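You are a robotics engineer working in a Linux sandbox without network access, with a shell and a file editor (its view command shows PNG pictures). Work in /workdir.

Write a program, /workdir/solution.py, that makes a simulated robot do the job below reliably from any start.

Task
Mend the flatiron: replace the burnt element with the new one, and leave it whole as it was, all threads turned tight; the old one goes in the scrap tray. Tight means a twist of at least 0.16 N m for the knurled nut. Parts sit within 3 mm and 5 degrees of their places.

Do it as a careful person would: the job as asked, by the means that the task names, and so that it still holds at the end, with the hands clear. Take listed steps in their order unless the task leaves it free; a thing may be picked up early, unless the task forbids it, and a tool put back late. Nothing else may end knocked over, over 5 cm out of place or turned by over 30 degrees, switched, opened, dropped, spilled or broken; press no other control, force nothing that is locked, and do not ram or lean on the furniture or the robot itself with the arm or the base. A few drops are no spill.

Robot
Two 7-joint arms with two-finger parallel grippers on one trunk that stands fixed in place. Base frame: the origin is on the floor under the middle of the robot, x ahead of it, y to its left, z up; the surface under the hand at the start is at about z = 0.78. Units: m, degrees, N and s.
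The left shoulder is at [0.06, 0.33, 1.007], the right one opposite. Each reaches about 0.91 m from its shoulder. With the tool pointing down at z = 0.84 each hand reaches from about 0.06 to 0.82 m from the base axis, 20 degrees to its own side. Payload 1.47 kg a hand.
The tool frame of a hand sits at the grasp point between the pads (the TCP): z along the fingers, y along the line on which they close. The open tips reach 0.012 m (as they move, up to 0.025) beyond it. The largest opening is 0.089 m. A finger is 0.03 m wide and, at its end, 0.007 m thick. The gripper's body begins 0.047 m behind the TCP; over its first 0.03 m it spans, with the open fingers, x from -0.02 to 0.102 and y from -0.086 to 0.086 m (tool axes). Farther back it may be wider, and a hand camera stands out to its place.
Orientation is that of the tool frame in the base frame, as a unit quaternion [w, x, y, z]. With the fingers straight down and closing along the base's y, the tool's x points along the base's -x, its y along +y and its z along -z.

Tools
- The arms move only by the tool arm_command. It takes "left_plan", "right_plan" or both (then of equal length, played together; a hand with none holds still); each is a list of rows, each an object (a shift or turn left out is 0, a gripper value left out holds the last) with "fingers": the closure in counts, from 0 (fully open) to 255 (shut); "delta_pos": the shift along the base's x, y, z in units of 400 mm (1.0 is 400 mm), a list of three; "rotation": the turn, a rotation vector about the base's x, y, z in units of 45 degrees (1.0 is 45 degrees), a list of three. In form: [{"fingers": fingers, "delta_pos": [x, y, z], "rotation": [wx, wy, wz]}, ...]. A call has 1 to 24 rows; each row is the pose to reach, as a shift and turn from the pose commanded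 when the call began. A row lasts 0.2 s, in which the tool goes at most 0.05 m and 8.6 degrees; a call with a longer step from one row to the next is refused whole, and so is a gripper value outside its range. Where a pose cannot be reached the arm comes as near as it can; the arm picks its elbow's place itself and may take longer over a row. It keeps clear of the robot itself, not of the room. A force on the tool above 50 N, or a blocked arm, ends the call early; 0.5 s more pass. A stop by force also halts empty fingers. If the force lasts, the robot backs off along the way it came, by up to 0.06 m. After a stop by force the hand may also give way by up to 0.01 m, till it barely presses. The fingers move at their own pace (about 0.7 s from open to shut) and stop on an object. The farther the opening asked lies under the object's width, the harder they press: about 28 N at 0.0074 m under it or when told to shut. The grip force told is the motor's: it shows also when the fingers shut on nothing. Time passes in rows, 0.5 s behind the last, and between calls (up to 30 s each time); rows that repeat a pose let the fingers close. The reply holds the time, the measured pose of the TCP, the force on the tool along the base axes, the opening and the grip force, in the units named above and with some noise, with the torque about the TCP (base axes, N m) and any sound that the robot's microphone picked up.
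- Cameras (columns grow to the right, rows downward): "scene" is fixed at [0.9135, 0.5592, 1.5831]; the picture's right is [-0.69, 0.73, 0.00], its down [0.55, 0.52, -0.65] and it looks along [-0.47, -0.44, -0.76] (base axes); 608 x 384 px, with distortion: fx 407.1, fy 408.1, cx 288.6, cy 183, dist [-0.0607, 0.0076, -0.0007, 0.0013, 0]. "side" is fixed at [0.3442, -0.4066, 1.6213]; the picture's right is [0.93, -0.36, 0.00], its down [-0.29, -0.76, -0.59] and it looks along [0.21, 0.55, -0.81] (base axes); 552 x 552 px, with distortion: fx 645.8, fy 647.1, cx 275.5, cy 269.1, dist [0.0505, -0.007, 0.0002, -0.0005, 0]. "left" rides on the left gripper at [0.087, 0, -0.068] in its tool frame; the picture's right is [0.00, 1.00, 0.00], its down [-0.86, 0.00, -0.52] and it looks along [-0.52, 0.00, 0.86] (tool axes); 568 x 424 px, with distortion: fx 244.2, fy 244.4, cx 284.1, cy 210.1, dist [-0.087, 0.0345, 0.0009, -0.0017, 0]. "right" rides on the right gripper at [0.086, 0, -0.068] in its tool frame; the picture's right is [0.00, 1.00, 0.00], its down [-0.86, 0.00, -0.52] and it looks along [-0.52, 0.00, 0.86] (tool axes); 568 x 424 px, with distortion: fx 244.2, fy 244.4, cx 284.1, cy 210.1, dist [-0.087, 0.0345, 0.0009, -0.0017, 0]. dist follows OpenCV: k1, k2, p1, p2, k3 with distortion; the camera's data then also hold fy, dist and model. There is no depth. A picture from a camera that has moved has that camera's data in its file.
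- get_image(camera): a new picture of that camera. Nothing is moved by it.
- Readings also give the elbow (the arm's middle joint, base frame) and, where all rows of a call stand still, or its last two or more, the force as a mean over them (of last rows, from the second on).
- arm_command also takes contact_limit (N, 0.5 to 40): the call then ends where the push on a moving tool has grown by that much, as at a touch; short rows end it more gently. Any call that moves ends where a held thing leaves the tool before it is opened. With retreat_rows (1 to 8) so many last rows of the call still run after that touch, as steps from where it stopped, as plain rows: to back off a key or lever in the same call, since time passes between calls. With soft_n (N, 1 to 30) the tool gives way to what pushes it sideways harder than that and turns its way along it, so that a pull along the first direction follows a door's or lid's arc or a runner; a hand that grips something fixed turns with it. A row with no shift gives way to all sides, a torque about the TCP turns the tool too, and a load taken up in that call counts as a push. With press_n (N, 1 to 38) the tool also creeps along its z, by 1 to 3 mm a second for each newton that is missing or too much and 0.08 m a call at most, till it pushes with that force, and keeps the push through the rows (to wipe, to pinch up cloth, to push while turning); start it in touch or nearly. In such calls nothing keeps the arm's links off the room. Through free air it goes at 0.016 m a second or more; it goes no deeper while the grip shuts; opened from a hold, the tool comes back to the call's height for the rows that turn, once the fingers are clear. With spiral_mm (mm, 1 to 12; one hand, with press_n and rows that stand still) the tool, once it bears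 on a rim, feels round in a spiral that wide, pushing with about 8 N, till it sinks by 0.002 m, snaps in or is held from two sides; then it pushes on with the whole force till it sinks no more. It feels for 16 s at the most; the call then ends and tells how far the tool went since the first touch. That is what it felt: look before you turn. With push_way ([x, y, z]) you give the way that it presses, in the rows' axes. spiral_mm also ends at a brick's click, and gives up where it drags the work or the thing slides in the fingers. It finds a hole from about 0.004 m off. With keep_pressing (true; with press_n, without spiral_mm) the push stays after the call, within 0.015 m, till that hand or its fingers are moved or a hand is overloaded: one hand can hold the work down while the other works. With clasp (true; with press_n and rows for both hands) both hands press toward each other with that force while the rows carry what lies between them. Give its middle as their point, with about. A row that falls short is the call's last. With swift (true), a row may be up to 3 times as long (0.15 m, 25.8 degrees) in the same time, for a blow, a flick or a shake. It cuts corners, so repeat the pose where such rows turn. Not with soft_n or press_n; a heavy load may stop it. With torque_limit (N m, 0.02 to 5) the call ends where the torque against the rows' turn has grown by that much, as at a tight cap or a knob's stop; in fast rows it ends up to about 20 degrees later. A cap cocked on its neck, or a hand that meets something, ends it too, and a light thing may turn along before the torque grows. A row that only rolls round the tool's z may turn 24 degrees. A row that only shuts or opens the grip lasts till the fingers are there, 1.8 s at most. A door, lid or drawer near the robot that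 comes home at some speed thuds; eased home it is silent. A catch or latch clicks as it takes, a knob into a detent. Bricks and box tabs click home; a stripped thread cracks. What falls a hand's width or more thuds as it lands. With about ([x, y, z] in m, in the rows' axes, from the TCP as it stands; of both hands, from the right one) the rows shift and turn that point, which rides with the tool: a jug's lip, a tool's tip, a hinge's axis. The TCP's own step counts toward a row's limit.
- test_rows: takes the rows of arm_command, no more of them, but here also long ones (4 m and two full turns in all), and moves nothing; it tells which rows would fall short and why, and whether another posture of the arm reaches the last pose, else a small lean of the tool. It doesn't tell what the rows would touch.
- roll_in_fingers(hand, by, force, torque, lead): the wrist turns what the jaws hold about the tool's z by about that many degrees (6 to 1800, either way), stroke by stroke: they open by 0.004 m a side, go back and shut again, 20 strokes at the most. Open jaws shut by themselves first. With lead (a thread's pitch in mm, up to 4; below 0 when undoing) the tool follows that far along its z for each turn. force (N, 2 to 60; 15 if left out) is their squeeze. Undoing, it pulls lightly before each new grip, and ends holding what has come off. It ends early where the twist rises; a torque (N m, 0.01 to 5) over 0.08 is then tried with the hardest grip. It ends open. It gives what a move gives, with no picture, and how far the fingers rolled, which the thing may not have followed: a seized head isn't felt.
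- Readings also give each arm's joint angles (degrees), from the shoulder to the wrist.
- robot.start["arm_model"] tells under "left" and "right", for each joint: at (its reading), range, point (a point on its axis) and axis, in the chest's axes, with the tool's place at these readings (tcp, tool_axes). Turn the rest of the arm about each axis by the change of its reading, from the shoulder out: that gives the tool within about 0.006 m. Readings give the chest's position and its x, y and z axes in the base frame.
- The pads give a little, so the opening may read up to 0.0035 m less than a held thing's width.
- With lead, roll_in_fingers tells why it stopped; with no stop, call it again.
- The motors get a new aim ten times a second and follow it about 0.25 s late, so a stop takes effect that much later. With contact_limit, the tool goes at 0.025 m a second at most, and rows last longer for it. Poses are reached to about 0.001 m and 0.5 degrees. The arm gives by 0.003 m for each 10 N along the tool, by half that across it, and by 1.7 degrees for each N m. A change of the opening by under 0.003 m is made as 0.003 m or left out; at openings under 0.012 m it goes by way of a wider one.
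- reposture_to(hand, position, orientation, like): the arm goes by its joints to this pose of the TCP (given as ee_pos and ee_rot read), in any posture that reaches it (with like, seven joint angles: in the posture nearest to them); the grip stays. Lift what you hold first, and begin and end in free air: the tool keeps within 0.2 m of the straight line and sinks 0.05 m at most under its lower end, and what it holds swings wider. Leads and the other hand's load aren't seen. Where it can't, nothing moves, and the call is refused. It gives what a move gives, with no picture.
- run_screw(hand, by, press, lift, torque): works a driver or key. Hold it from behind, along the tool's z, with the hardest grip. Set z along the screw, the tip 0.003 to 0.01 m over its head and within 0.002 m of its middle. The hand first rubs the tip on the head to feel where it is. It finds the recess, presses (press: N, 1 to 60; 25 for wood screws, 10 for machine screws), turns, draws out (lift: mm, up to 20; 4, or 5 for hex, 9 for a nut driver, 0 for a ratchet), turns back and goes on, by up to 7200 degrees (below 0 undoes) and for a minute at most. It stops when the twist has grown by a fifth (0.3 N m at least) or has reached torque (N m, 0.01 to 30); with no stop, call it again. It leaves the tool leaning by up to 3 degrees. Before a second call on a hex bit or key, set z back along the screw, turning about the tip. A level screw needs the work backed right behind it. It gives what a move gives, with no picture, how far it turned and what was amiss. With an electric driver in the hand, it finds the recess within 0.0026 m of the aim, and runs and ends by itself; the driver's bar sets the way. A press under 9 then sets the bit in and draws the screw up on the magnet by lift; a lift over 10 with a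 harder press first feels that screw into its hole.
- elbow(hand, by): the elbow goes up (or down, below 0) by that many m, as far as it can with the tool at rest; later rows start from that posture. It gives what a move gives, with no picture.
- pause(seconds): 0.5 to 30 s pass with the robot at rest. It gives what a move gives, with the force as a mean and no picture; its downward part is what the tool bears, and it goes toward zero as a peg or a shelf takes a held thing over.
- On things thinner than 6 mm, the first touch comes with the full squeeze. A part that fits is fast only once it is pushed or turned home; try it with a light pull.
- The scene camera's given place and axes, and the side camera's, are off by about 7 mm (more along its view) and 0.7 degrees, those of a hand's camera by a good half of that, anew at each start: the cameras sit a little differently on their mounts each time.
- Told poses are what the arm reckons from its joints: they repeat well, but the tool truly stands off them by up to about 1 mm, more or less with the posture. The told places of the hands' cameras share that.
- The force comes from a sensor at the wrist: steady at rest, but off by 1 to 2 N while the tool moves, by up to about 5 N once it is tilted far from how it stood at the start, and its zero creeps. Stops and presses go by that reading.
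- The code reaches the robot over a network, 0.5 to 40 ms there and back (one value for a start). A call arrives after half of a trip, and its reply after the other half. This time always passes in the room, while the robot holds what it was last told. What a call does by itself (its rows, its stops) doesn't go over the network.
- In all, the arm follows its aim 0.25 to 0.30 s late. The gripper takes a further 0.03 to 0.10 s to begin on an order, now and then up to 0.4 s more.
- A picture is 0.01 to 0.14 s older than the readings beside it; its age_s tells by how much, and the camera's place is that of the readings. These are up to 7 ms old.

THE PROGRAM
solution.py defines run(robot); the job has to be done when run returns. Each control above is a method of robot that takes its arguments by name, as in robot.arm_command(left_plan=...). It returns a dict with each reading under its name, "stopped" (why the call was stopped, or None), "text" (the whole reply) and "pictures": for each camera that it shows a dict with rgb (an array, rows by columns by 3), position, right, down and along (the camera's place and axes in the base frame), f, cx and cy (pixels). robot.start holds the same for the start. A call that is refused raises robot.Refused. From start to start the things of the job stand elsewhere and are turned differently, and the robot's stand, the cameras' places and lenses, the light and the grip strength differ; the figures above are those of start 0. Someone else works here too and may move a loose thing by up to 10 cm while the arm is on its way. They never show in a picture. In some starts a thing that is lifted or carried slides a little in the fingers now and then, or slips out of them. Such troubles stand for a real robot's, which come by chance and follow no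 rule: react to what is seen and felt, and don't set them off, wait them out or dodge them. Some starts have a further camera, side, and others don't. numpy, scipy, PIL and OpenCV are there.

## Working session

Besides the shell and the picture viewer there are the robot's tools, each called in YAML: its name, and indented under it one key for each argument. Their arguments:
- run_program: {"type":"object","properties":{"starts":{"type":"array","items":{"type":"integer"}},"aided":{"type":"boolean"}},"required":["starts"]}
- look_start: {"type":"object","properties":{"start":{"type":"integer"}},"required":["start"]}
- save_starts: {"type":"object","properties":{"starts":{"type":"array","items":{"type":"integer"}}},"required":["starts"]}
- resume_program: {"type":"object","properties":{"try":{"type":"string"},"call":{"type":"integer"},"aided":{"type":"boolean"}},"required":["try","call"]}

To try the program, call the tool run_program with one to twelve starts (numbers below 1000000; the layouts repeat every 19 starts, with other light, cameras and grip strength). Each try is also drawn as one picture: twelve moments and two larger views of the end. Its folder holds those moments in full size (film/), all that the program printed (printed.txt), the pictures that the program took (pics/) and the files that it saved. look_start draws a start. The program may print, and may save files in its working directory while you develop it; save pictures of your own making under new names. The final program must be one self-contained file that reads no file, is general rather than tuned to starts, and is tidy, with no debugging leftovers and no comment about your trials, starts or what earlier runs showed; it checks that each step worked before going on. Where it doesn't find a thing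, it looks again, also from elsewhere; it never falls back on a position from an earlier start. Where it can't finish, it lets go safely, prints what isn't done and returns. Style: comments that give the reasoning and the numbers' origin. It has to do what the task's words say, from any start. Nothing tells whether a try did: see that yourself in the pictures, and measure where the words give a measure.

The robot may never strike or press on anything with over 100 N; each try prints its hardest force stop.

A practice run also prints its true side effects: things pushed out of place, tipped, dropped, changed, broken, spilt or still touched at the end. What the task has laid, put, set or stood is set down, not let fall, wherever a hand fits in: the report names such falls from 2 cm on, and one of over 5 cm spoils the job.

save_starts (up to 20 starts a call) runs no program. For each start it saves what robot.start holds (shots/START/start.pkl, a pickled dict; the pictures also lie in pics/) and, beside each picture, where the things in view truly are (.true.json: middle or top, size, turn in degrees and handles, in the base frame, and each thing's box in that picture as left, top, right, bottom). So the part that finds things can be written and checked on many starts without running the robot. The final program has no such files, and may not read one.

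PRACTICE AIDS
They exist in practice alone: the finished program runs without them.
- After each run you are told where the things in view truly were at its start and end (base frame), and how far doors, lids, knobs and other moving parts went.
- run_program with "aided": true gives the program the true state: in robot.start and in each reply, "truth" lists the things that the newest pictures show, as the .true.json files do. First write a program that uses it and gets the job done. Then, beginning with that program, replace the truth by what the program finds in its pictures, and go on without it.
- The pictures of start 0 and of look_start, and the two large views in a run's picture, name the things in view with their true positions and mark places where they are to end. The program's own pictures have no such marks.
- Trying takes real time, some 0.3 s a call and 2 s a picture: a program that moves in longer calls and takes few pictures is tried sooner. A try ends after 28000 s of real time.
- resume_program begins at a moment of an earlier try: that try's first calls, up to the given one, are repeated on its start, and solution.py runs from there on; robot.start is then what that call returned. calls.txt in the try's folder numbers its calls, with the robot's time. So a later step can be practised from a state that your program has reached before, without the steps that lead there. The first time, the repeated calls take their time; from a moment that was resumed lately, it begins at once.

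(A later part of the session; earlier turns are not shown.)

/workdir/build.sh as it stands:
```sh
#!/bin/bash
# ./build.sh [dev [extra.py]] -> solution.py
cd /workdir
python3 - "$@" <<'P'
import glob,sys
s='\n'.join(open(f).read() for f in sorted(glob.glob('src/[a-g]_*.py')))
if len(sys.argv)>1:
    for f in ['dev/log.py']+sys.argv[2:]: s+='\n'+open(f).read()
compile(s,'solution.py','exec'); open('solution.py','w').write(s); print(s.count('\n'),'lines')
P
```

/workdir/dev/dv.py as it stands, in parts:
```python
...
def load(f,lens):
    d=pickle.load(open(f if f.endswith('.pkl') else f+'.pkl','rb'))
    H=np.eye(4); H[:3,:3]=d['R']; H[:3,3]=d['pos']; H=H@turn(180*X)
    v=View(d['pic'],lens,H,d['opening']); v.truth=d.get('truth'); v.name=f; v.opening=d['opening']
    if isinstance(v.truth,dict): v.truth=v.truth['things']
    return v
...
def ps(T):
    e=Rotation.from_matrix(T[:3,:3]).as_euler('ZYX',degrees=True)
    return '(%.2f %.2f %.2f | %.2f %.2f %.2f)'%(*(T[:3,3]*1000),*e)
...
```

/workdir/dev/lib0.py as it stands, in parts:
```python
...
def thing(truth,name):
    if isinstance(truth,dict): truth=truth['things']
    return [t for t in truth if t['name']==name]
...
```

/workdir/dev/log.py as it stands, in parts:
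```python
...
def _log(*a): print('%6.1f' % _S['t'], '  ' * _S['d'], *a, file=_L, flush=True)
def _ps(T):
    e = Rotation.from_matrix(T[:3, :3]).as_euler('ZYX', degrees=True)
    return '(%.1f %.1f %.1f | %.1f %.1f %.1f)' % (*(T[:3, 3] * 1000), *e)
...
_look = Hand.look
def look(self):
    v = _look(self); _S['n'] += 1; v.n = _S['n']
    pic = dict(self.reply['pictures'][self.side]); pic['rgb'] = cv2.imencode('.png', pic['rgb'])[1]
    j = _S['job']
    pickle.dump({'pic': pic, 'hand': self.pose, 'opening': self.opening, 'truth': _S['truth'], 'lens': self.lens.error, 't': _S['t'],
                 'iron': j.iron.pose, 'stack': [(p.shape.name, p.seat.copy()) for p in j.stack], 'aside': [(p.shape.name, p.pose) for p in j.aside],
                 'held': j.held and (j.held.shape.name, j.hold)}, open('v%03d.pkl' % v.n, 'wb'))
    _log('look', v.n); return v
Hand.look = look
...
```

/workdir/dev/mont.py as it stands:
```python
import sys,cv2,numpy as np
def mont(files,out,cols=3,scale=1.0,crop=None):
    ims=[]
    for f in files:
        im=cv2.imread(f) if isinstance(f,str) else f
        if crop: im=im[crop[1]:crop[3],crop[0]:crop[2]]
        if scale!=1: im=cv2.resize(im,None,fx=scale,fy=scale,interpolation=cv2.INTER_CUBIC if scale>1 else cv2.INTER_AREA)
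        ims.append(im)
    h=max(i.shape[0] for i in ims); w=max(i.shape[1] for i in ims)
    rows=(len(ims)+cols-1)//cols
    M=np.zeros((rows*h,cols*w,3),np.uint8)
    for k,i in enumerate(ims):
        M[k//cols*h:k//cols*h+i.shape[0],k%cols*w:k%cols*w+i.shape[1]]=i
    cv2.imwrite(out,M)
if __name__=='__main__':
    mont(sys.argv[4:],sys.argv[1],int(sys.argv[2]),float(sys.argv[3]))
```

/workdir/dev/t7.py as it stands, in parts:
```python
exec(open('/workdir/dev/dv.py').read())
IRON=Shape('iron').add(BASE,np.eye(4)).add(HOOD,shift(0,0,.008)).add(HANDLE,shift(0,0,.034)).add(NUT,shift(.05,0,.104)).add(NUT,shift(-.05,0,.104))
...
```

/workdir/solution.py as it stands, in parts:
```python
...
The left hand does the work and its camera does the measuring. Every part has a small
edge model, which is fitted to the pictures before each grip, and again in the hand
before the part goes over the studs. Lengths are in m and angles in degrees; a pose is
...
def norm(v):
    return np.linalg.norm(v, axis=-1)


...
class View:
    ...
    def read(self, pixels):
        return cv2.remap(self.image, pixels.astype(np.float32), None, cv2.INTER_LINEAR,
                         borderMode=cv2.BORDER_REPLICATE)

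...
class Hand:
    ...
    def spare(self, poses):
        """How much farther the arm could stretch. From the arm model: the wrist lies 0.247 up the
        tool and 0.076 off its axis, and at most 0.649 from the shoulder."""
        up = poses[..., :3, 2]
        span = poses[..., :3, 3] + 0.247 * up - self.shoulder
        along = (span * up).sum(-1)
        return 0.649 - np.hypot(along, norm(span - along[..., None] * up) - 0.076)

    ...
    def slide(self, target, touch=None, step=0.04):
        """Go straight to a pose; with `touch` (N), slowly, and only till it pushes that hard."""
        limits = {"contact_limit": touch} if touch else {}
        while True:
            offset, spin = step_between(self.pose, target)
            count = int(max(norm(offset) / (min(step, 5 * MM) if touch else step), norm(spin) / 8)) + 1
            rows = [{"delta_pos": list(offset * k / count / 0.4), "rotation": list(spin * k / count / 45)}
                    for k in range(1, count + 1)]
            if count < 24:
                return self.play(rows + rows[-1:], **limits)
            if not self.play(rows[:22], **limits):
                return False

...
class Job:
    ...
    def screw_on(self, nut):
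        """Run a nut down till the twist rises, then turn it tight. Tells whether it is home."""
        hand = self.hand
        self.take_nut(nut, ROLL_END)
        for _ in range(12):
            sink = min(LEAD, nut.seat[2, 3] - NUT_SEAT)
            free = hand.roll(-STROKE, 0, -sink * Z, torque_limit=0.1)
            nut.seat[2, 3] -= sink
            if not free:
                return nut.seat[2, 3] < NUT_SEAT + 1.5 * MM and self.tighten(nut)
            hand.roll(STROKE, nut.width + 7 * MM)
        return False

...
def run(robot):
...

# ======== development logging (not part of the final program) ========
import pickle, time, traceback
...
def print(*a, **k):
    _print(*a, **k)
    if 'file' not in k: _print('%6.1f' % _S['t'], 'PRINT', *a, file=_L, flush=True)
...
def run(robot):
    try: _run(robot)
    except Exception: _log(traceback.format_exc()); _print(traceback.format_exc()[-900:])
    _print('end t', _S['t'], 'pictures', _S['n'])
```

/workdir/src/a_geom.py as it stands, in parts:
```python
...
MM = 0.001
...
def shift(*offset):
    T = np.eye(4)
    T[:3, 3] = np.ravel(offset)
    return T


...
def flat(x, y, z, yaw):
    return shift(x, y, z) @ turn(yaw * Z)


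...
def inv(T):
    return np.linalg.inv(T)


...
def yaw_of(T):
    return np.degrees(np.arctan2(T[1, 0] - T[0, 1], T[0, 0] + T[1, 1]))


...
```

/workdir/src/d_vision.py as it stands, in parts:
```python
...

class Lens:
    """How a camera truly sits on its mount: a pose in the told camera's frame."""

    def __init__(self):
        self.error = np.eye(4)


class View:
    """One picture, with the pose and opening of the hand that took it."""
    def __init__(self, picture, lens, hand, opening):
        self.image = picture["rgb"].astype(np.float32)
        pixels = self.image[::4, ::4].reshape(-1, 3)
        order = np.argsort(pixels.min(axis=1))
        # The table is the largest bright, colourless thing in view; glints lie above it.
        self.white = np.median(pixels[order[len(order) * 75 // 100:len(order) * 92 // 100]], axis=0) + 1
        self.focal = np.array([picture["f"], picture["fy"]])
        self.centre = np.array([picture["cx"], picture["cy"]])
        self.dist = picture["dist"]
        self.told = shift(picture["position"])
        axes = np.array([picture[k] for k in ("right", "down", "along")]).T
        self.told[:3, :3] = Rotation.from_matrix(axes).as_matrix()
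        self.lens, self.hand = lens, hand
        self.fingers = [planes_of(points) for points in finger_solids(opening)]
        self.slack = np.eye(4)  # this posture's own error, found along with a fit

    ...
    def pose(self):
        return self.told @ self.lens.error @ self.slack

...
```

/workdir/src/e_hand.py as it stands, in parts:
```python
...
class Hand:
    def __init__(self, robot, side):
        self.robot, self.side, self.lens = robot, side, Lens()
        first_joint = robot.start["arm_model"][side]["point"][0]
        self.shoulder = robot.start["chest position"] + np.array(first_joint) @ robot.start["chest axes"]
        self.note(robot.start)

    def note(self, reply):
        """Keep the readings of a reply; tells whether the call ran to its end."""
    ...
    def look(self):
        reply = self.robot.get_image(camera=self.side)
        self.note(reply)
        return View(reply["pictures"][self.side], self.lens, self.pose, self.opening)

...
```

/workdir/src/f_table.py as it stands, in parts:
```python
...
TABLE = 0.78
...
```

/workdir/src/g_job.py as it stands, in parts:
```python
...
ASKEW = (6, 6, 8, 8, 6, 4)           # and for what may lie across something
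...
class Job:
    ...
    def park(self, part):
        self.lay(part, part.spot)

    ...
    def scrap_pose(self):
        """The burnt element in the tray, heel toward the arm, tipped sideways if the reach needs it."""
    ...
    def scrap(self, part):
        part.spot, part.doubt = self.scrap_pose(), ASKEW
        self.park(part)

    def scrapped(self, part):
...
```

```bash
cd /workdir; python3 -m pyflakes solution.py 2>&1 | head; cat > dev/smoke.py <<'E'
# dry run of the job's logic against a fake robot: ideal motion, fits that always agree
import pickle,sys,os
os.chdir('/tmp'); exec(open('/workdir/solution.py').read().split('# ======== development')[0])
S=int(sys.argv[1]); st=pickle.load(open('/workdir/runs/010_start%d/start.pkl'%S,'rb'))
pics=[pickle.load(open('/workdir/runs/010_start%d/%s.pkl'%(S,n),'rb')) for n in 's0 s1 c2 c1 c0 e0 e1'.split()]
class R:
    class Refused(Exception): pass
    def __init__(s): s.start=st; s.r=dict(st); s.n=0; s.t=0; s.tw=0
    def rep(s,stop=None): s.r['stopped']=stop; return dict(s.r)
    def get_image(s,camera):
        r=s.rep(); d=pics[min(s.n,6)]; r['pictures']={'left':d['pic']}
        if s.n<7:
            x,y,z,w=Rotation.from_matrix(d['R']).as_quat(); r['left_ee_pos']=d['pos']; r['left_ee_rot']=[w,x,y,z]
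        s.n+=1; return r
    def reposture_to(s,hand,position,orientation,like):
        s.r[hand+'_ee_pos']=position; s.r[hand+'_ee_rot']=orientation; s.t+=2.5; return s.rep()
    def arm_command(s,left_plan=None,right_plan=None,**k):
        h='left' if left_plan else 'right'; P=left_plan or right_plan; assert len(P)<=24
        row=P[-1]; d=np.array(row.get('delta_pos',[0,0,0]))*.4; stop=None
        s.t+=max(.2*len(P),norm(d)/.025 if 'contact_limit' in k else 0)+.5
        if 'contact_limit' in k and abs(d[2]+.013)<1e-4: d[2]=-.005; stop='force'
        if 'contact_limit' in k and k['contact_limit']==4 and abs(d[2]+.009)<1e-4: d[2]=-.005; stop='force'
        if 'contact_limit' in k and k['contact_limit']==4 and abs(d[2]+.0074)<1e-4: d[2]=-.0034; stop='force'
        if 'torque_limit' in k and abs(d[2])<1e-6: stop='torque'
        s.r[h+'_ee_pos']=np.array(s.r[h+'_ee_pos'])+d; w,x,y,z=s.r[h+'_ee_rot']
        x,y,z,w=(Rotation.from_rotvec(np.array(row.get('rotation',[0,0,0]))*45,degrees=True)*Rotation.from_quat([x,y,z,w])).as_quat(); s.r[h+'_ee_rot']=[w,x,y,z]
        if 'fingers' in row: s.r['left_opening']=(252.5-row['fingers'])/2820 if row['fingers']<255 else W[0]; s.tw=s.tw+.05 if row['fingers']==255 else 0; s.r['left_ft_torque']=[0,0,s.tw]
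        return s.rep(stop)
W=[0]; _g=Job.grasp
def g(self,part,pose): W[0]=part.width; print('  grasp',part.shape.name,'%.0f s'%self.robot.t,'spare %.3f'%self.hand.spare(pose)); _g(self,part,pose)
Job.grasp=g; _m=Job.match
def m(self,thing,guesses,views,*a,**k):
    if self.table is None: return _m(self,thing,guesses,views,*a,**k)
    thing.pose=guesses[0]; return True
Job.match=m
r=R(); run(r); print(r.t,r.n)
E
python3 dev/smoke.py 10; python3 dev/smoke.py 2 | head -20
```

```text
python3.13: No module named pyflakes
  grasp iron 24 s spare 0.031
  grasp nut 39 s spare 0.074
  grasp nut 108 s spare 0.025
  grasp handle 174 s spare 0.057
  grasp hood 200 s spare 0.065
  grasp pressure plate 229 s spare 0.067
  grasp burnt element 261 s spare 0.134
  grasp burnt element 293 s spare 0.014
  grasp burnt element 317 s spare 0.014
  grasp burnt element 340 s spare 0.014
  grasp burnt element 364 s spare 0.014
  grasp burnt element 388 s spare 0.014
Stopped: the burnt element could not be put in its place. Not done: scrapping the burnt element, fitting the new element, fitting the pressure plate, fitting the hood, fitting the handle, screwing a nut on, screwing a nut on.
411.6999999999999 48
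  grasp iron 24 s spare 0.029
  grasp nut 39 s spare 0.045
  grasp nut 108 s spare 0.033
  grasp handle 174 s spare 0.046
  grasp hood 200 s spare 0.055
  grasp pressure plate 229 s spare 0.057
  grasp burnt element 261 s spare 0.059
  grasp new element 296 s spare 0.026
  grasp new element 315 s spare 0.019
  grasp pressure plate 346 s spare 0.125
  grasp hood 372 s spare 0.180
  grasp handle 399 s spare 0.137
  grasp nut 424 s spare 0.042
  grasp nut 443 s spare 0.043
  grasp nut 513 s spare 0.047
  grasp nut 532 s spare 0.031
The flatiron is mended, and the burnt element is in the scrap tray.
599.7999999999997 60
```

```bash
cd /workdir; python3 - <<'E'
def sub(f,a,b):
    s=open(f).read(); assert a in s,(f,a); open(f,'w').write(s.replace(a,b,1))
sub('src/g_job.py','''        part.spot, part.doubt = self.scrap_pose(), ASKEW
        self.park(part)
''','''        part.spot = self.scrap_pose()
        self.park(part)
        part.pose = flat(*part.pose[:2, 3], TABLE + 4 * MM, yaw_of(part.pose))  # it has settled flat
''')
E
cat > dev/ed.py <<'E'
def sub(f,a,b):
    f='/workdir/src/'+f if '/' not in f else f
    s=open(f).read(); assert s.count(a)>=1,(f,a); open(f,'w').write(s.replace(a,b,1))
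E
./build.sh dev
```

```text
1403 lines
```

run_program:
  starts: [0,1,10,13]
  aided: true

```text
start 0: the program ran to its end; ended at 6 s after 4 calls; force stops 0; side effects: none; picture: runs/011_start0/film.png
truly, at the start (base frame, m): flatiron base middle [0.539, 0.17, 0.843], turned -91.0 degrees; new element middle [0.489, 0.404, 0.8], turned 176.0 degrees; chrome hood middle [0.539, 0.17, 0.812], turned -91.0 degrees; red flatiron handle middle [0.54, 0.189, 0.853], turned -91.0 degrees; knurled nut middle [0.54, 0.23, 0.894], turned -91.0 degrees; knurled nut middle [0.538, 0.13, 0.894], turned -91.0 degrees; scrap top [0.537, -0.113, 0.784], turned -91.0 degrees; element rest middle [0.553, 0.438, 0.788], turned -65.0 degrees; scrap tray middle [0.537, -0.113, 0.791], turned -91.0 degrees; grey silicone mat middle [0.539, 0.17, 0.782], turned -91.0 degrees
truly, at the end (base frame, m): flatiron base middle [0.539, 0.17, 0.843], turned -91.0 degrees; new element middle [0.489, 0.404, 0.8], turned 176.0 degrees; chrome hood middle [0.539, 0.17, 0.812], turned -91.0 degrees; red flatiron handle middle [0.54, 0.189, 0.853], turned -91.0 degrees; knurled nut middle [0.54, 0.23, 0.894], turned -91.0 degrees; knurled nut middle [0.538, 0.13, 0.894], turned -91.0 degrees; scrap top [0.537, -0.113, 0.784], turned -91.0 degrees; element rest middle [0.553, 0.438, 0.788], turned -65.0 degrees; grey silicone mat middle [0.539, 0.17, 0.782], turned -91.0 degrees; plastic cup middle [0.73, 0.57, 0.83], turned -90.0 degrees
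Traceback (most recent call last):
  File "solution.py", line 1401, in run
    try: _run(robot)
         ~~~~^^^^^^^
  File "solution.py", line 1329, in run
    steps[0][1]()
    ~~~~~~~~~~~^^
  File "solution.py", line 1389, in g
    r = f(self, *a, **k)
  File "solution.py", line 1287, in prepare
    views = self.calibrate()
  File "solution.py", line 1389, in g
    r = f(self, *a, **k)
  File "solution.py", line 952, in calibrate
    views = self.survey(turned)
  File "solution.py", line 917, in survey
    views.append(self.hand.look())
                 ~~~~~~~~~~~~~~^^
  File "solution.py", line 1365, in look
    v = _look(self); _S['n'] += 1; v.n = _S['n']
  File "solution.py", line 612, in look
    self.note(reply)
    ~~~~~~~~~^^^^^^^
  File "solution.py", line 1353, in note
    _S['t'] = r['time_s']; self.reply = r
              ~^^^^^^^^^^
KeyError: 'time_s'

end t 5.6 pictures 0

start 1: the program ran to its end; ended at 11 s after 4 calls; force stops 0; side effects: none; picture: runs/011_start1/film.png
truly, at the start (base frame, m): flatiron base middle [0.667, 0.179, 0.843], turned -81.0 degrees; new element middle [0.609, 0.426, 0.801], turned 139.0 degrees; chrome hood middle [0.667, 0.179, 0.812], turned -81.0 degrees; red flatiron handle middle [0.664, 0.198, 0.853], turned -81.0 degrees; knurled nut middle [0.657, 0.238, 0.894], turned -81.0 degrees; knurled nut middle [0.674, 0.139, 0.894], turned -81.0 degrees; scrap top [0.628, -0.1, 0.784], turned -80.0 degrees; scrap tray middle [0.628, -0.1, 0.791], turned -80.0 degrees
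truly, at the end (base frame, m): flatiron base middle [0.667, 0.179, 0.843], turned -81.0 degrees; new element middle [0.609, 0.426, 0.801], turned 139.0 degrees; chrome hood middle [0.667, 0.179, 0.812], turned -81.0 degrees; red flatiron handle middle [0.664, 0.198, 0.853], turned -81.0 degrees; knurled nut middle [0.657, 0.238, 0.894], turned -81.0 degrees; knurled nut middle [0.674, 0.139, 0.894], turned -81.0 degrees; scrap top [0.628, -0.1, 0.784], turned -80.0 degrees; element rest middle [0.666, 0.492, 0.788], turned -87.0 degrees
Traceback (most recent call last):
  File "solution.py", line 1401, in run
    try: _run(robot)
         ~~~~^^^^^^^
  File "solution.py", line 1329, in run
    steps[0][1]()
    ~~~~~~~~~~~^^
  File "solution.py", line 1389, in g
    r = f(self, *a, **k)
  File "solution.py", line 1287, in prepare
    views = self.calibrate()
  File "solution.py", line 1389, in g
    r = f(self, *a, **k)
  File "solution.py", line 952, in calibrate
    views = self.survey(turned)
  File "solution.py", line 917, in survey
    views.append(self.hand.look())
                 ~~~~~~~~~~~~~~^^
  File "solution.py", line 1365, in look
    v = _look(self); _S['n'] += 1; v.n = _S['n']
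  File "solution.py", line 612, in look
    self.note(reply)
    ~~~~~~~~~^^^^^^^
  File "solution.py", line 1353, in note
    _S['t'] = r['time_s']; self.reply = r
              ~^^^^^^^^^^
KeyError: 'time_s'

end t 10.5 pictures 0

start 10: the program ran to its end; ended at 11 s after 4 calls; force stops 0; side effects: none; picture: runs/011_start10/film.png
truly, at the start (base frame, m): flatiron base middle [0.707, 0.108, 0.843], turned -78.0 degrees; new element middle [0.697, 0.428, 0.804], turned 152.0 degrees; chrome hood middle [0.707, 0.108, 0.812], turned -78.0 degrees; red flatiron handle middle [0.703, 0.127, 0.853], turned -78.0 degrees; knurled nut middle [0.694, 0.167, 0.894], turned -78.0 degrees; knurled nut middle [0.715, 0.069, 0.894], turned -78.0 degrees; scrap top [0.746, -0.197, 0.784], turned -85.0 degrees
truly, at the end (base frame, m): flatiron base middle [0.707, 0.108, 0.843], turned -78.0 degrees; new element middle [0.697, 0.428, 0.804], turned 152.0 degrees; chrome hood middle [0.707, 0.108, 0.812], turned -78.0 degrees; red flatiron handle middle [0.703, 0.127, 0.853], turned -78.0 degrees; knurled nut middle [0.694, 0.167, 0.894], turned -78.0 degrees; knurled nut middle [0.715, 0.069, 0.894], turned -78.0 degrees; scrap top [0.746, -0.197, 0.784], turned -85.0 degrees; element rest middle [0.719, 0.398, 0.788], turned -97.0 degrees
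Traceback (most recent call last):
  File "solution.py", line 1401, in run
    try: _run(robot)
         ~~~~^^^^^^^
  File "solution.py", line 1329, in run
    steps[0][1]()
    ~~~~~~~~~~~^^
  File "solution.py", line 1389, in g
    r = f(self, *a, **k)
  File "solution.py", line 1287, in prepare
    views = self.calibrate()
  File "solution.py", line 1389, in g
    r = f(self, *a, **k)
  File "solution.py", line 952, in calibrate
    views = self.survey(turned)
  File "solution.py", line 917, in survey
    views.append(self.hand.look())
                 ~~~~~~~~~~~~~~^^
  File "solution.py", line 1365, in look
    v = _look(self); _S['n'] += 1; v.n = _S['n']
  File "solution.py", line 612, in look
    self.note(reply)
    ~~~~~~~~~^^^^^^^
  File "solution.py", line 1353, in note
    _S['t'] = r['time_s']; self.reply = r
              ~^^^^^^^^^^
KeyError: 'time_s'

end t 10.7 pictures 0

start 13: the program ran to its end; ended at 11 s after 4 calls; force stops 0; side effects: none; picture: runs/011_start13/film.png
truly, at the start (base frame, m): flatiron base middle [0.59, 0.087, 0.843], turned -96.0 degrees; new element middle [0.565, 0.359, 0.802], turned 103.0 degrees; chrome hood middle [0.59, 0.087, 0.812], turned -96.0 degrees; red flatiron handle middle [0.592, 0.106, 0.853], turned -96.0 degrees; knurled nut middle [0.596, 0.146, 0.894], turned -96.0 degrees; knurled nut middle [0.586, 0.047, 0.894], turned -96.0 degrees; scrap top [0.572, -0.211, 0.784], turned -76.0 degrees; scrap tray middle [0.572, -0.211, 0.791], turned -76.0 degrees; grey silicone mat middle [0.59, 0.087, 0.782], turned -96.0 degrees
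truly, at the end (base frame, m): flatiron base middle [0.59, 0.087, 0.843], turned -96.0 degrees; new element middle [0.565, 0.359, 0.802], turned 103.0 degrees; chrome hood middle [0.59, 0.087, 0.812], turned -96.0 degrees; red flatiron handle middle [0.592, 0.106, 0.853], turned -96.0 degrees; knurled nut middle [0.596, 0.146, 0.894], turned -96.0 degrees; knurled nut middle [0.586, 0.047, 0.894], turned -96.0 degrees; scrap top [0.572, -0.211, 0.784], turned -76.0 degrees; element rest middle [0.619, 0.357, 0.788], turned -80.0 degrees; plastic cup middle [0.78, 0.47, 0.83], turned -90.0 degrees
Traceback (most recent call last):
  File "solution.py", line 1401, in run
    try: _run(robot)
         ~~~~^^^^^^^
  File "solution.py", line 1329, in run
    steps[0][1]()
    ~~~~~~~~~~~^^
  File "solution.py", line 1389, in g
    r = f(self, *a, **k)
  File "solution.py", line 1287, in prepare
    views = self.calibrate()
  File "solution.py", line 1389, in g
    r = f(self, *a, **k)
  File "solution.py", line 952, in calibrate
    views = self.survey(turned)
  File "solution.py", line 917, in survey
    views.append(self.hand.look())
                 ~~~~~~~~~~~~~~^^
  File "solution.py", line 1365, in look
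    v = _look(self); _S['n'] += 1; v.n = _S['n']
  File "solution.py", line 612, in look
    self.note(reply)
    ~~~~~~~~~^^^^^^^
  File "solution.py", line 1353, in note
    _S['t'] = r['time_s']; self.reply = r
              ~^^^^^^^^^^
KeyError: 'time_s'

end t 10.8 pictures 0
```

```bash
cd /workdir; python3 - <<'E'
import sys; sys.path.insert(0,'dev'); from ed import sub
sub('e_hand.py','''        reply = self.robot.get_image(camera=self.side)
        self.note(reply)
        return View(reply["pictures"][self.side], self.lens, self.pose, self.opening)''','''        picture = self.robot.get_image(camera=self.side)["pictures"][self.side]
        return View(picture, self.lens, self.pose, self.opening)''')
sub('dev/log.py','''    v = _look(self); _S['n'] += 1; v.n = _S['n']
    pic = dict(self.reply['pictures'][self.side])''','''    r = self.robot.get_image(camera=self.side); v = View(r['pictures'][self.side], self.lens, self.pose, self.opening); _S['n'] += 1; v.n = _S['n']
    if r.get('truth') is not None: _S['truth'] = r['truth']['things'] if isinstance(r['truth'], dict) else r['truth']
    pic = dict(r['pictures'][self.side])''')
sub('dev/log.py',"_log('look', v.n); return v","_log('look', v.n, _ps(inv(self.pose) @ v.told)); return v")
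exec(open('dev/dv.py').read())
for s in (1,5):
  for n in ('s0','s1','c0','c1','c2','e0','e1','e2'):
    v=load('runs/010_start%d/%s'%(s,n),Lens()); print(n,ps(inv(v.hand)@v.told))
E
./build.sh dev; cat runs/011_start1/log.txt | head
```

```text
s0 (86.91 0.76 67.78 | -89.99 -0.05 148.73)
s1 (86.57 0.53 67.96 | -90.08 0.04 148.79)
c0 (86.57 0.56 68.06 | -90.11 0.01 148.79)
c1 (85.94 -0.18 68.20 | -90.05 -0.10 148.90)
c2 (86.98 -0.36 68.30 | -90.04 0.07 148.89)
e0 (87.05 -0.30 68.00 | -90.10 0.08 148.88)
e1 (86.00 0.08 68.11 | -90.04 -0.06 148.89)
e2 (85.93 0.11 67.98 | -90.03 0.00 148.82)
s0 (86.57 0.30 68.05 | -90.04 -0.02 148.85)
s1 (86.70 0.14 68.10 | -90.07 0.14 148.96)
c0 (86.68 0.71 68.24 | -89.99 0.09 148.84)
c1 (86.24 0.37 68.14 | -89.89 -0.12 148.79)
c2 (87.07 -0.12 68.02 | -89.91 -0.08 148.83)
e0 (86.86 -0.51 67.99 | -90.02 -0.05 148.87)
e1 (85.88 0.10 67.91 | -89.98 0.08 148.82)
e2 (86.09 -0.14 67.83 | -89.98 0.06 148.72)
1403 lines
   0.0  PREPARE
   2.6      . (300.2 -420.1 1120.1 | 180.0 0.0 -0.1) F [ 0.2  0.2 -0.1] tz 0.0 op 88.8 0.1 q [  45  -32 -162] 
   4.1      . (329.2 212.4 1152.7 | 179.9 0.0 -0.0) F [ 0.  -0.2 -0.1] tz 0.0 op 0.0 22.6 q [  79  -31 -130] 
   4.1    CALIBRATE
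  10.5        . (449.7 420.1 1100.0 | -180.0 0.1 0.1) F [-0.1  0.   0.1] tz 0.0 op 0.0 22.2 q [-38  21 162] 
  10.5  Traceback (most recent call last):
  File "solution.py", line 1401, in run
    try: _run(robot)
         ~~~~^^^^^^^
  File "solution.py", line 1329, in run
```

```bash
cd /workdir; python3 - <<'E'
import sys; sys.path.insert(0,'dev'); from ed import sub
sub('e_hand.py','''        picture = self.robot.get_image(camera=self.side)["pictures"][self.side]
        return View(picture, self.lens, self.pose, self.opening)''','''        picture = self.robot.get_image(camera=self.side)["pictures"][self.side]
        self.pose = told_pose(picture) @ inv(self.camera)  # the arm settles a little after a reply
        return View(picture, self.lens, self.pose, self.opening)''')
sub('e_hand.py','''        self.note(robot.start)
''','''        self.note(robot.start)
        self.camera = inv(self.pose) @ told_pose(robot.start["pictures"][side])
''')
sub('d_vision.py','''        self.told = shift(picture["position"])
        axes = np.array([picture[k] for k in ("right", "down", "along")]).T
        self.told[:3, :3] = Rotation.from_matrix(axes).as_matrix()
''','''        self.told = told_pose(picture)
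''')
sub('d_vision.py','class Lens:','''def told_pose(picture):
    pose = shift(picture["position"])
    pose[:3, :3] = Rotation.from_matrix(np.array([picture[k] for k in ("right", "down", "along")]).T).as_matrix()
    return pose


class Lens:''')
s=open('dev/log.py').read()
a=s.index("    r = self.robot.get_image"); b=s.index("    pic = dict(")
s=s[:a]+'''    robot, before, got = self.robot, self.pose, []
    class Spy:
        def get_image(_, **k): got.append(robot.get_image(**k)); return got[0]
    self.robot = Spy(); v = _look(self); self.robot = robot; r = got[0]; _S['n'] += 1; v.n = _S['n']
    if r.get('truth') is not None: _S['truth'] = r['truth']['things'] if isinstance(r['truth'], dict) else r['truth']
'''+s[b:]
s=s.replace("_ps(inv(self.pose) @ v.told)","'moved', (self.pose - before)[:3, 3] * 1000, 'age', pic.get('age_s')")
open('dev/log.py','w').write(s)
exec(open('dev/dv.py').read())
class R: pass
for s in range(8):
    R.start=pickle.load(open('shots/%d/start.pkl'%s,'rb')); print(ps(Hand(R,'left').camera))
E
./build.sh dev; python3 dev/smoke.py 1 | tail -2
```

```text
(86.04 0.41 68.13 | -90.01 0.05 148.79)
(87.20 0.00 67.90 | -90.07 0.05 148.81)
(86.70 -0.70 68.20 | -90.01 -0.07 148.86)
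(87.40 -0.10 68.30 | -90.05 0.09 148.92)
(86.20 0.43 68.20 | -89.94 0.05 148.83)
(86.86 0.01 68.27 | -90.04 0.03 148.92)
(86.30 0.50 67.90 | -89.97 -0.04 148.87)
(86.10 -0.50 67.70 | -90.05 -0.00 148.78)
1412 lines
Stopped: there is no room on the table for the parts. Not done: finding the things, taking off the nut, taking off the nut, taking off the handle, taking off the hood, taking off the pressure plate, scrapping the burnt element, fitting the new element, fitting the pressure plate, fitting the hood, fitting the handle, screwing a nut on, screwing a nut on.
39.3 13
```

run_program:
  starts: [0,1,10,13]
  aided: true

```text
start 0: the program ran to its end; ended at 244 s after 86 calls; force stops 0; side effects: none; picture: runs/012_start0/film.png
truly, at the start (base frame, m): flatiron base middle [0.539, 0.17, 0.843], turned -91.0 degrees; new element middle [0.489, 0.404, 0.8], turned 176.0 degrees; chrome hood middle [0.539, 0.17, 0.812], turned -91.0 degrees; red flatiron handle middle [0.54, 0.189, 0.853], turned -91.0 degrees; knurled nut middle [0.54, 0.23, 0.894], turned -91.0 degrees; knurled nut middle [0.538, 0.13, 0.894], turned -91.0 degrees; scrap top [0.537, -0.113, 0.784], turned -91.0 degrees; element rest middle [0.553, 0.438, 0.788], turned -65.0 degrees; scrap tray middle [0.537, -0.113, 0.791], turned -91.0 degrees; grey silicone mat middle [0.539, 0.17, 0.782], turned -91.0 degrees
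truly, at the end (base frame, m): flatiron base middle [0.54, 0.17, 0.843], turned -91.0 degrees; new element middle [0.489, 0.404, 0.8], turned 176.0 degrees; chrome hood middle [0.54, 0.17, 0.812], turned -91.0 degrees; red flatiron handle middle [0.54, 0.189, 0.853], turned -91.0 degrees; knurled nut middle [0.465, 0.329, 0.786], turned 100.0 degrees; knurled nut middle [0.593, 0.315, 0.786], turned 135.0 degrees; scrap top [0.537, -0.113, 0.784], turned -91.0 degrees; element rest middle [0.553, 0.438, 0.788], turned -65.0 degrees; grey silicone mat middle [0.539, 0.17, 0.782], turned -91.0 degrees
nut: it hangs too crookedly in the fingers
nut: it hangs too crookedly in the fingers
nut: it hangs too crookedly in the fingers
nut: it hangs too crookedly in the fingers
nut: it hangs too crookedly in the fingers
nut: it hangs too crookedly in the fingers
nut: it hangs too crookedly in the fingers
nut: it hangs too crookedly in the fingers
Stopped: the nut could not be put in its place. Not done: taking off the nut, taking off the handle, taking off the hood, taking off the pressure plate, scrapping the burnt element, fitting the new element, fitting the pressure plate, fitting the hood, fitting the handle, screwing a nut on, screwing a nut on.
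end t 244.0 pictures 21

start 1: the program ran to its end; ended at 456 s after 182 calls; force stops 0; side effects: none; picture: runs/012_start1/film.png
truly, at the start (base frame, m): flatiron base middle [0.667, 0.179, 0.843], turned -81.0 degrees; new element middle [0.609, 0.426, 0.801], turned 139.0 degrees; chrome hood middle [0.667, 0.179, 0.812], turned -81.0 degrees; red flatiron handle middle [0.664, 0.198, 0.853], turned -81.0 degrees; knurled nut middle [0.657, 0.238, 0.894], turned -81.0 degrees; knurled nut middle [0.674, 0.139, 0.894], turned -81.0 degrees; scrap top [0.628, -0.1, 0.784], turned -80.0 degrees; scrap tray middle [0.628, -0.1, 0.791], turned -80.0 degrees
truly, at the end (base frame, m): flatiron base middle [0.666, 0.179, 0.843], turned -81.0 degrees; new element middle [0.609, 0.426, 0.801], turned 139.0 degrees; pressure plate middle [0.667, 0.171, 0.805], turned -81.0 degrees; chrome hood middle [0.532, 0.13, 0.8], turned 100.0 degrees; red flatiron handle middle [0.523, -0.079, 0.815], turned -80.0 degrees; knurled nut middle [0.705, 0.337, 0.786], turned 139.0 degrees; knurled nut middle [0.51, 0.427, 0.786], turned 104.0 degrees; burnt element middle [0.665, 0.18, 0.8], turned -81.0 degrees; scrap top [0.628, -0.1, 0.784], turned -80.0 degrees; element rest middle [0.666, 0.492, 0.788], turned -87.0 degrees
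truly, parts that move: large fibre router front antenna turns from 4 (shut) to 95 (open) degrees: 4.4 at the start, 4.4 to 4.4 on the way, 4.4 at the end
hood: the fingers did not shut on it
hood: the hood could not be made out
hood: the fingers did not shut on it
hood: the fingers did not shut on it
hood: the fingers met something on the way down
Stopped: the hood could not be put in its place. Not done: taking off the hood, taking off the pressure plate, scrapping the burnt element, fitting the new element, fitting the pressure plate, fitting the hood, fitting the handle, screwing a nut on, screwing a nut on.
end t 456.0 pictures 44

start 10: the program ran to its end; ended at 253 s after 95 calls; force stops 0; side effects: none; picture: runs/012_start10/film.png
truly, at the start (base frame, m): flatiron base middle [0.707, 0.108, 0.843], turned -78.0 degrees; new element middle [0.697, 0.428, 0.804], turned 152.0 degrees; chrome hood middle [0.707, 0.108, 0.812], turned -78.0 degrees; red flatiron handle middle [0.703, 0.127, 0.853], turned -78.0 degrees; knurled nut middle [0.694, 0.167, 0.894], turned -78.0 degrees; knurled nut middle [0.715, 0.069, 0.894], turned -78.0 degrees; scrap top [0.746, -0.197, 0.784], turned -85.0 degrees
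truly, at the end (base frame, m): flatiron base middle [0.683, 0.118, 0.843], turned -78.0 degrees; new element middle [0.701, 0.428, 0.804], turned 150.0 degrees; chrome hood middle [0.683, 0.118, 0.812], turned -78.0 degrees; red flatiron handle middle [0.679, 0.136, 0.853], turned -78.0 degrees; knurled nut middle [0.645, 0.508, 0.786], turned 135.0 degrees; knurled nut middle [0.608, 0.435, 0.786], turned 74.0 degrees; scrap top [0.746, -0.197, 0.784], turned -85.0 degrees
nut: it hangs too crookedly in the fingers
nut: it hangs too crookedly in the fingers
nut: it hangs too crookedly in the fingers
nut: it hangs too crookedly in the fingers
nut: it hangs too crookedly in the fingers
nut: it hangs too crookedly in the fingers
Stopped: the nut could not be put in its place. Not done: taking off the nut, taking off the handle, taking off the hood, taking off the pressure plate, scrapping the burnt element, fitting the new element, fitting the pressure plate, fitting the hood, fitting the handle, screwing a nut on, screwing a nut on.
end t 252.6 pictures 20

start 13: the program ran to its end; ended at 163 s after 54 calls; force stops 0; side effects: none; picture: runs/012_start13/film.png
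truly, at the start (base frame, m): flatiron base middle [0.59, 0.087, 0.843], turned -96.0 degrees; new element middle [0.565, 0.359, 0.802], turned 103.0 degrees; chrome hood middle [0.59, 0.087, 0.812], turned -96.0 degrees; red flatiron handle middle [0.592, 0.106, 0.853], turned -96.0 degrees; knurled nut middle [0.596, 0.146, 0.894], turned -96.0 degrees; knurled nut middle [0.586, 0.047, 0.894], turned -96.0 degrees; scrap top [0.572, -0.211, 0.784], turned -76.0 degrees; scrap tray middle [0.572, -0.211, 0.791], turned -76.0 degrees; grey silicone mat middle [0.59, 0.087, 0.782], turned -96.0 degrees
truly, at the end (base frame, m): flatiron base middle [0.59, 0.088, 0.843], turned -96.0 degrees; new element middle [0.565, 0.359, 0.802], turned 103.0 degrees; chrome hood middle [0.59, 0.088, 0.812], turned -96.0 degrees; red flatiron handle middle [0.592, 0.106, 0.853], turned -96.0 degrees; knurled nut middle [0.651, 0.233, 0.786], turned 124.0 degrees; knurled nut middle [0.586, 0.047, 0.894], turned -96.0 degrees; scrap top [0.572, -0.211, 0.784], turned -76.0 degrees; element rest middle [0.619, 0.357, 0.788], turned -80.0 degrees
nut: it hangs too crookedly in the fingers
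nut: it hangs too crookedly in the fingers
nut: it hangs too crookedly in the fingers
nut: it hangs too crookedly in the fingers
nut: it hangs too crookedly in the fingers
nut: it hangs too crookedly in the fingers
Stopped: the nut could not be put in its place. Not done: taking off the nut, taking off the nut, taking off the handle, taking off the hood, taking off the pressure plate, scrapping the burnt element, fitting the new element, fitting the pressure plate, fitting the hood, fitting the handle, screwing a nut on, screwing a nut on.
end t 163.2 pictures 16
```

```bash
cd /workdir; python3 - <<'E'
import pickle
for n in ('s0','s1','c0','c1','c2'):
    d=pickle.load(open('runs/010_start1/%s.pkl'%n,'rb')); p=d['pic']; print(d['pos'],p['position'],p['right'],p['along'],p.get('age_s'))
E
grep -v "  \. " runs/012_start0/log.txt | cut -c1-200 | head -70
```

```text
[0.4703 0.4201 1.1002] [0.3838 0.42   1.1685] [ 0.0059  1.     -0.001 ] [ 0.5139 -0.004  -0.8579] 0.117
[0.47   0.081  1.0998] [0.3837 0.0802 1.1681] [0.0014 1.     0.0033] [ 0.5148  0.0022 -0.8573] 0.105
[0.6655 0.1891 0.99  ] [0.6038 0.25   1.0579] [7.089e-01 7.054e-01 6.000e-04] [ 0.3671 -0.3681 -0.8543] 0.106
[0.6654 0.189  0.9899] [0.7462 0.2178 1.0583] [ 3.381e-01 -9.411e-01  1.000e-04] [-0.4842 -0.174  -0.8575] 0.115
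[0.6653 0.1892 0.9902] [0.6572 0.1026 1.0585] [-0.996   0.0897 -0.0012] [ 0.0474  0.5145 -0.8562] 0.119
   0.0  PREPARE
   4.4    CALIBRATE
   5.5      look 1 moved [-0.01  0.06 -0.16] age 0.049
  12.3      look 2 moved [0.14 0.04 0.15] age 0.047
  30.8      look 3 moved [ 0.05 -0.76 -0.2 ] age 0.03
  33.9      look 4 moved [ 1.59 -0.98  0.13] age 0.036
  37.0      look 5 moved [1.09 0.23 0.32] age 0.041
  37.0      => lens (1.2 1.5 -4.0 | 0.1 0.5 -0.5) iron (539.5 178.9 784.1 | -91.4 0.0 0.0) 0.53 0.86 ERR [ 0.3 -1.1  0.1] yaw -0.4 tilt 0 cpu 21.8
  37.0    FIT scrap tray [1, 2] score 0.56 tone 0.50 seen 133 True (535.4 -111.5 780.0 | -91.3 0.0 0.0) ERR [-1.6  1.5  0. ] yaw -0.3 tilt 0
  37.0    FIT new element [1, 2] score 0.68 tone 0.86 seen 545 True (498.8 401.1 794.5 | 175.7 6.7 4.3) ERR [ 0.5 -1.6  1.5] yaw -0.6 tilt 8
  55.8    look 6 moved [0.55 0.22 0.41] age 0.045
  61.5    look 7 moved [ 0.57 -1.13 -0.2 ] age 0.026
  61.5    FIT new element [6, 7] score 0.70 tone 0.84 seen 553 True (498.9 401.1 793.0 | 175.6 7.4 4.1) ERR [ 0.5 -1.6 -0.2] yaw -0.6 tilt 8
  61.5    RELEASE
  67.7    FIND iron
  69.7      look 8 moved [ 0.18 -1.34 -0.53] age 0.045
  69.7      FIT iron [8] score 0.59 tone 0.54 seen 427 True (539.6 178.9 783.9 | -91.6 0.0 0.0) ERR [ 0.3 -1.1 -0.1] yaw -0.6 tilt 0
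  69.7    DRAW_IN iron
  69.7      => False cpu 0.0
  69.7    => front 0.380 left 0.648 (412.5 225.0 780.0 | -90.0 0.0 0.0) (480.0 592.5 780.0 | 10.0 0.0 0.0) (427.5 15.0 780.0 | -90.0 0.0 0.0) (465.0 330.0 780.0 | -90.0 0.0 0.0) (592.5 315.0 780.0 | -
  69.7  TRANSFER nut
  69.7    RELEASE
  69.7    FIND nut
  84.2      look 9 moved [ 0.38 -1.21 -0.07] age 0.042
  84.2      FIT iron [9] score 0.65 tone 0.64 seen 270 True (539.7 178.9 784.0 | -91.4 0.0 0.0) ERR [ 0.4 -1.1 -0. ] yaw -0.4 tilt 0
  84.2    PICK nut
  84.2      UNSCREW nut
  87.5        GRASP nut
 145.1    LAY nut
 150.7      MEASURE_HOLD
 150.7        look 10 moved [ 0.47 -1.46 -0.2 ] age 0.041
 150.7        FIT nut [10] score 0.72 tone 0.27 seen 74 False (466.5 329.8 921.8 | -89.9 -1.0 0.2) ERR [ 0.4 -0.1 -0.2] yaw 169.1 tilt 0
 150.7 PRINT nut: it hangs too crookedly in the fingers
 150.7    LAY nut
 150.7      MEASURE_HOLD
 150.7        look 11 moved [0.06 0.11 0.01] age 0.044
 150.7        FIT nut [11] score 0.74 tone 0.26 seen 71 False (466.5 329.9 921.7 | -89.9 -1.0 0.2) ERR [ 0.5  0.  -0.3] yaw 169.1 tilt 0
 150.7 PRINT nut: it hangs too crookedly in the fingers
 150.7    LAY nut
 150.7      MEASURE_HOLD
 150.7        look 12 moved [ 0.08 -0.1  -0.1 ] age 0.048
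 150.7        FIT nut [12] score 0.74 tone 0.30 seen 71 True (466.6 329.8 921.7 | -89.8 -1.0 0.2) ERR [ 0.6 -0.1 -0.3] yaw 169.2 tilt 0
 150.7        => hold - nominal (-1.0 0.6 -0.2 | 0.0 -0.8 -0.0) cpu 0.2
 156.1      RELEASE
 159.6    RELEASE
 159.6    FIND nut
 159.6      look 13 moved [ 0.25 -0.99 -0.33] age 0.034
 159.6      FIT nut [13] score 0.70 tone 0.71 seen 87 True (465.8 327.9 780.2 | -90.2 -0.0 0.3) ERR [ 0.7 -1.1  0.2] yaw 169.8 tilt 0
 159.6  TRANSFER nut
 159.6    RELEASE
 159.6    FIND nut
 162.0      look 14 moved [ 0.18 -0.92  0.12] age 0.022
 162.0      FIT iron [14] score 0.44 tone 0.38 seen 469 True (540.3 179.3 784.0 | -91.5 0.0 0.0) ERR [ 1.  -0.7 -0. ] yaw -0.5 tilt 0
 162.0    PICK nut
 162.0      UNSCREW nut
 166.4        GRASP nut
 223.7    LAY nut
 229.0      MEASURE_HOLD
 229.0        look 15 moved [ 0.49 -1.28 -0.06] age 0.031
 229.0        FIT nut [15] score 0.72 tone 0.22 seen 63 False (593.2 314.7 922.0 | -79.9 -0.9 0.0) ERR [ 0.2 -0.2  0. ] yaw 145.1 tilt 0
 229.0 PRINT nut: it hangs too crookedly in the fingers
 229.0    LAY nut
 229.0      MEASURE_HOLD
 229.0        look 16 moved [ 0.05 -0.01 -0.1 ] age 0.021
 229.0        FIT nut [16] score 0.75 tone 0.20 seen 64 False (593.3 315.1 921.6 | -79.9 -1.4 0.1) ERR [ 0.3  0.2 -0.4] yaw 145.1 tilt 0
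 229.0 PRINT nut: it hangs too crookedly in the fingers
 229.0    LAY nut
 229.0      MEASURE_HOLD
 229.0        look 17 moved [-0.02 -0.   -0.1 ] age 0.044
 229.0        FIT nut [17] score 0.73 tone 0.21 seen 63 False (593.3 314.8 921.8 | -79.9 -0.9 0.0) ERR [ 0.3 -0.1 -0.2] yaw 145.1 tilt 0
```

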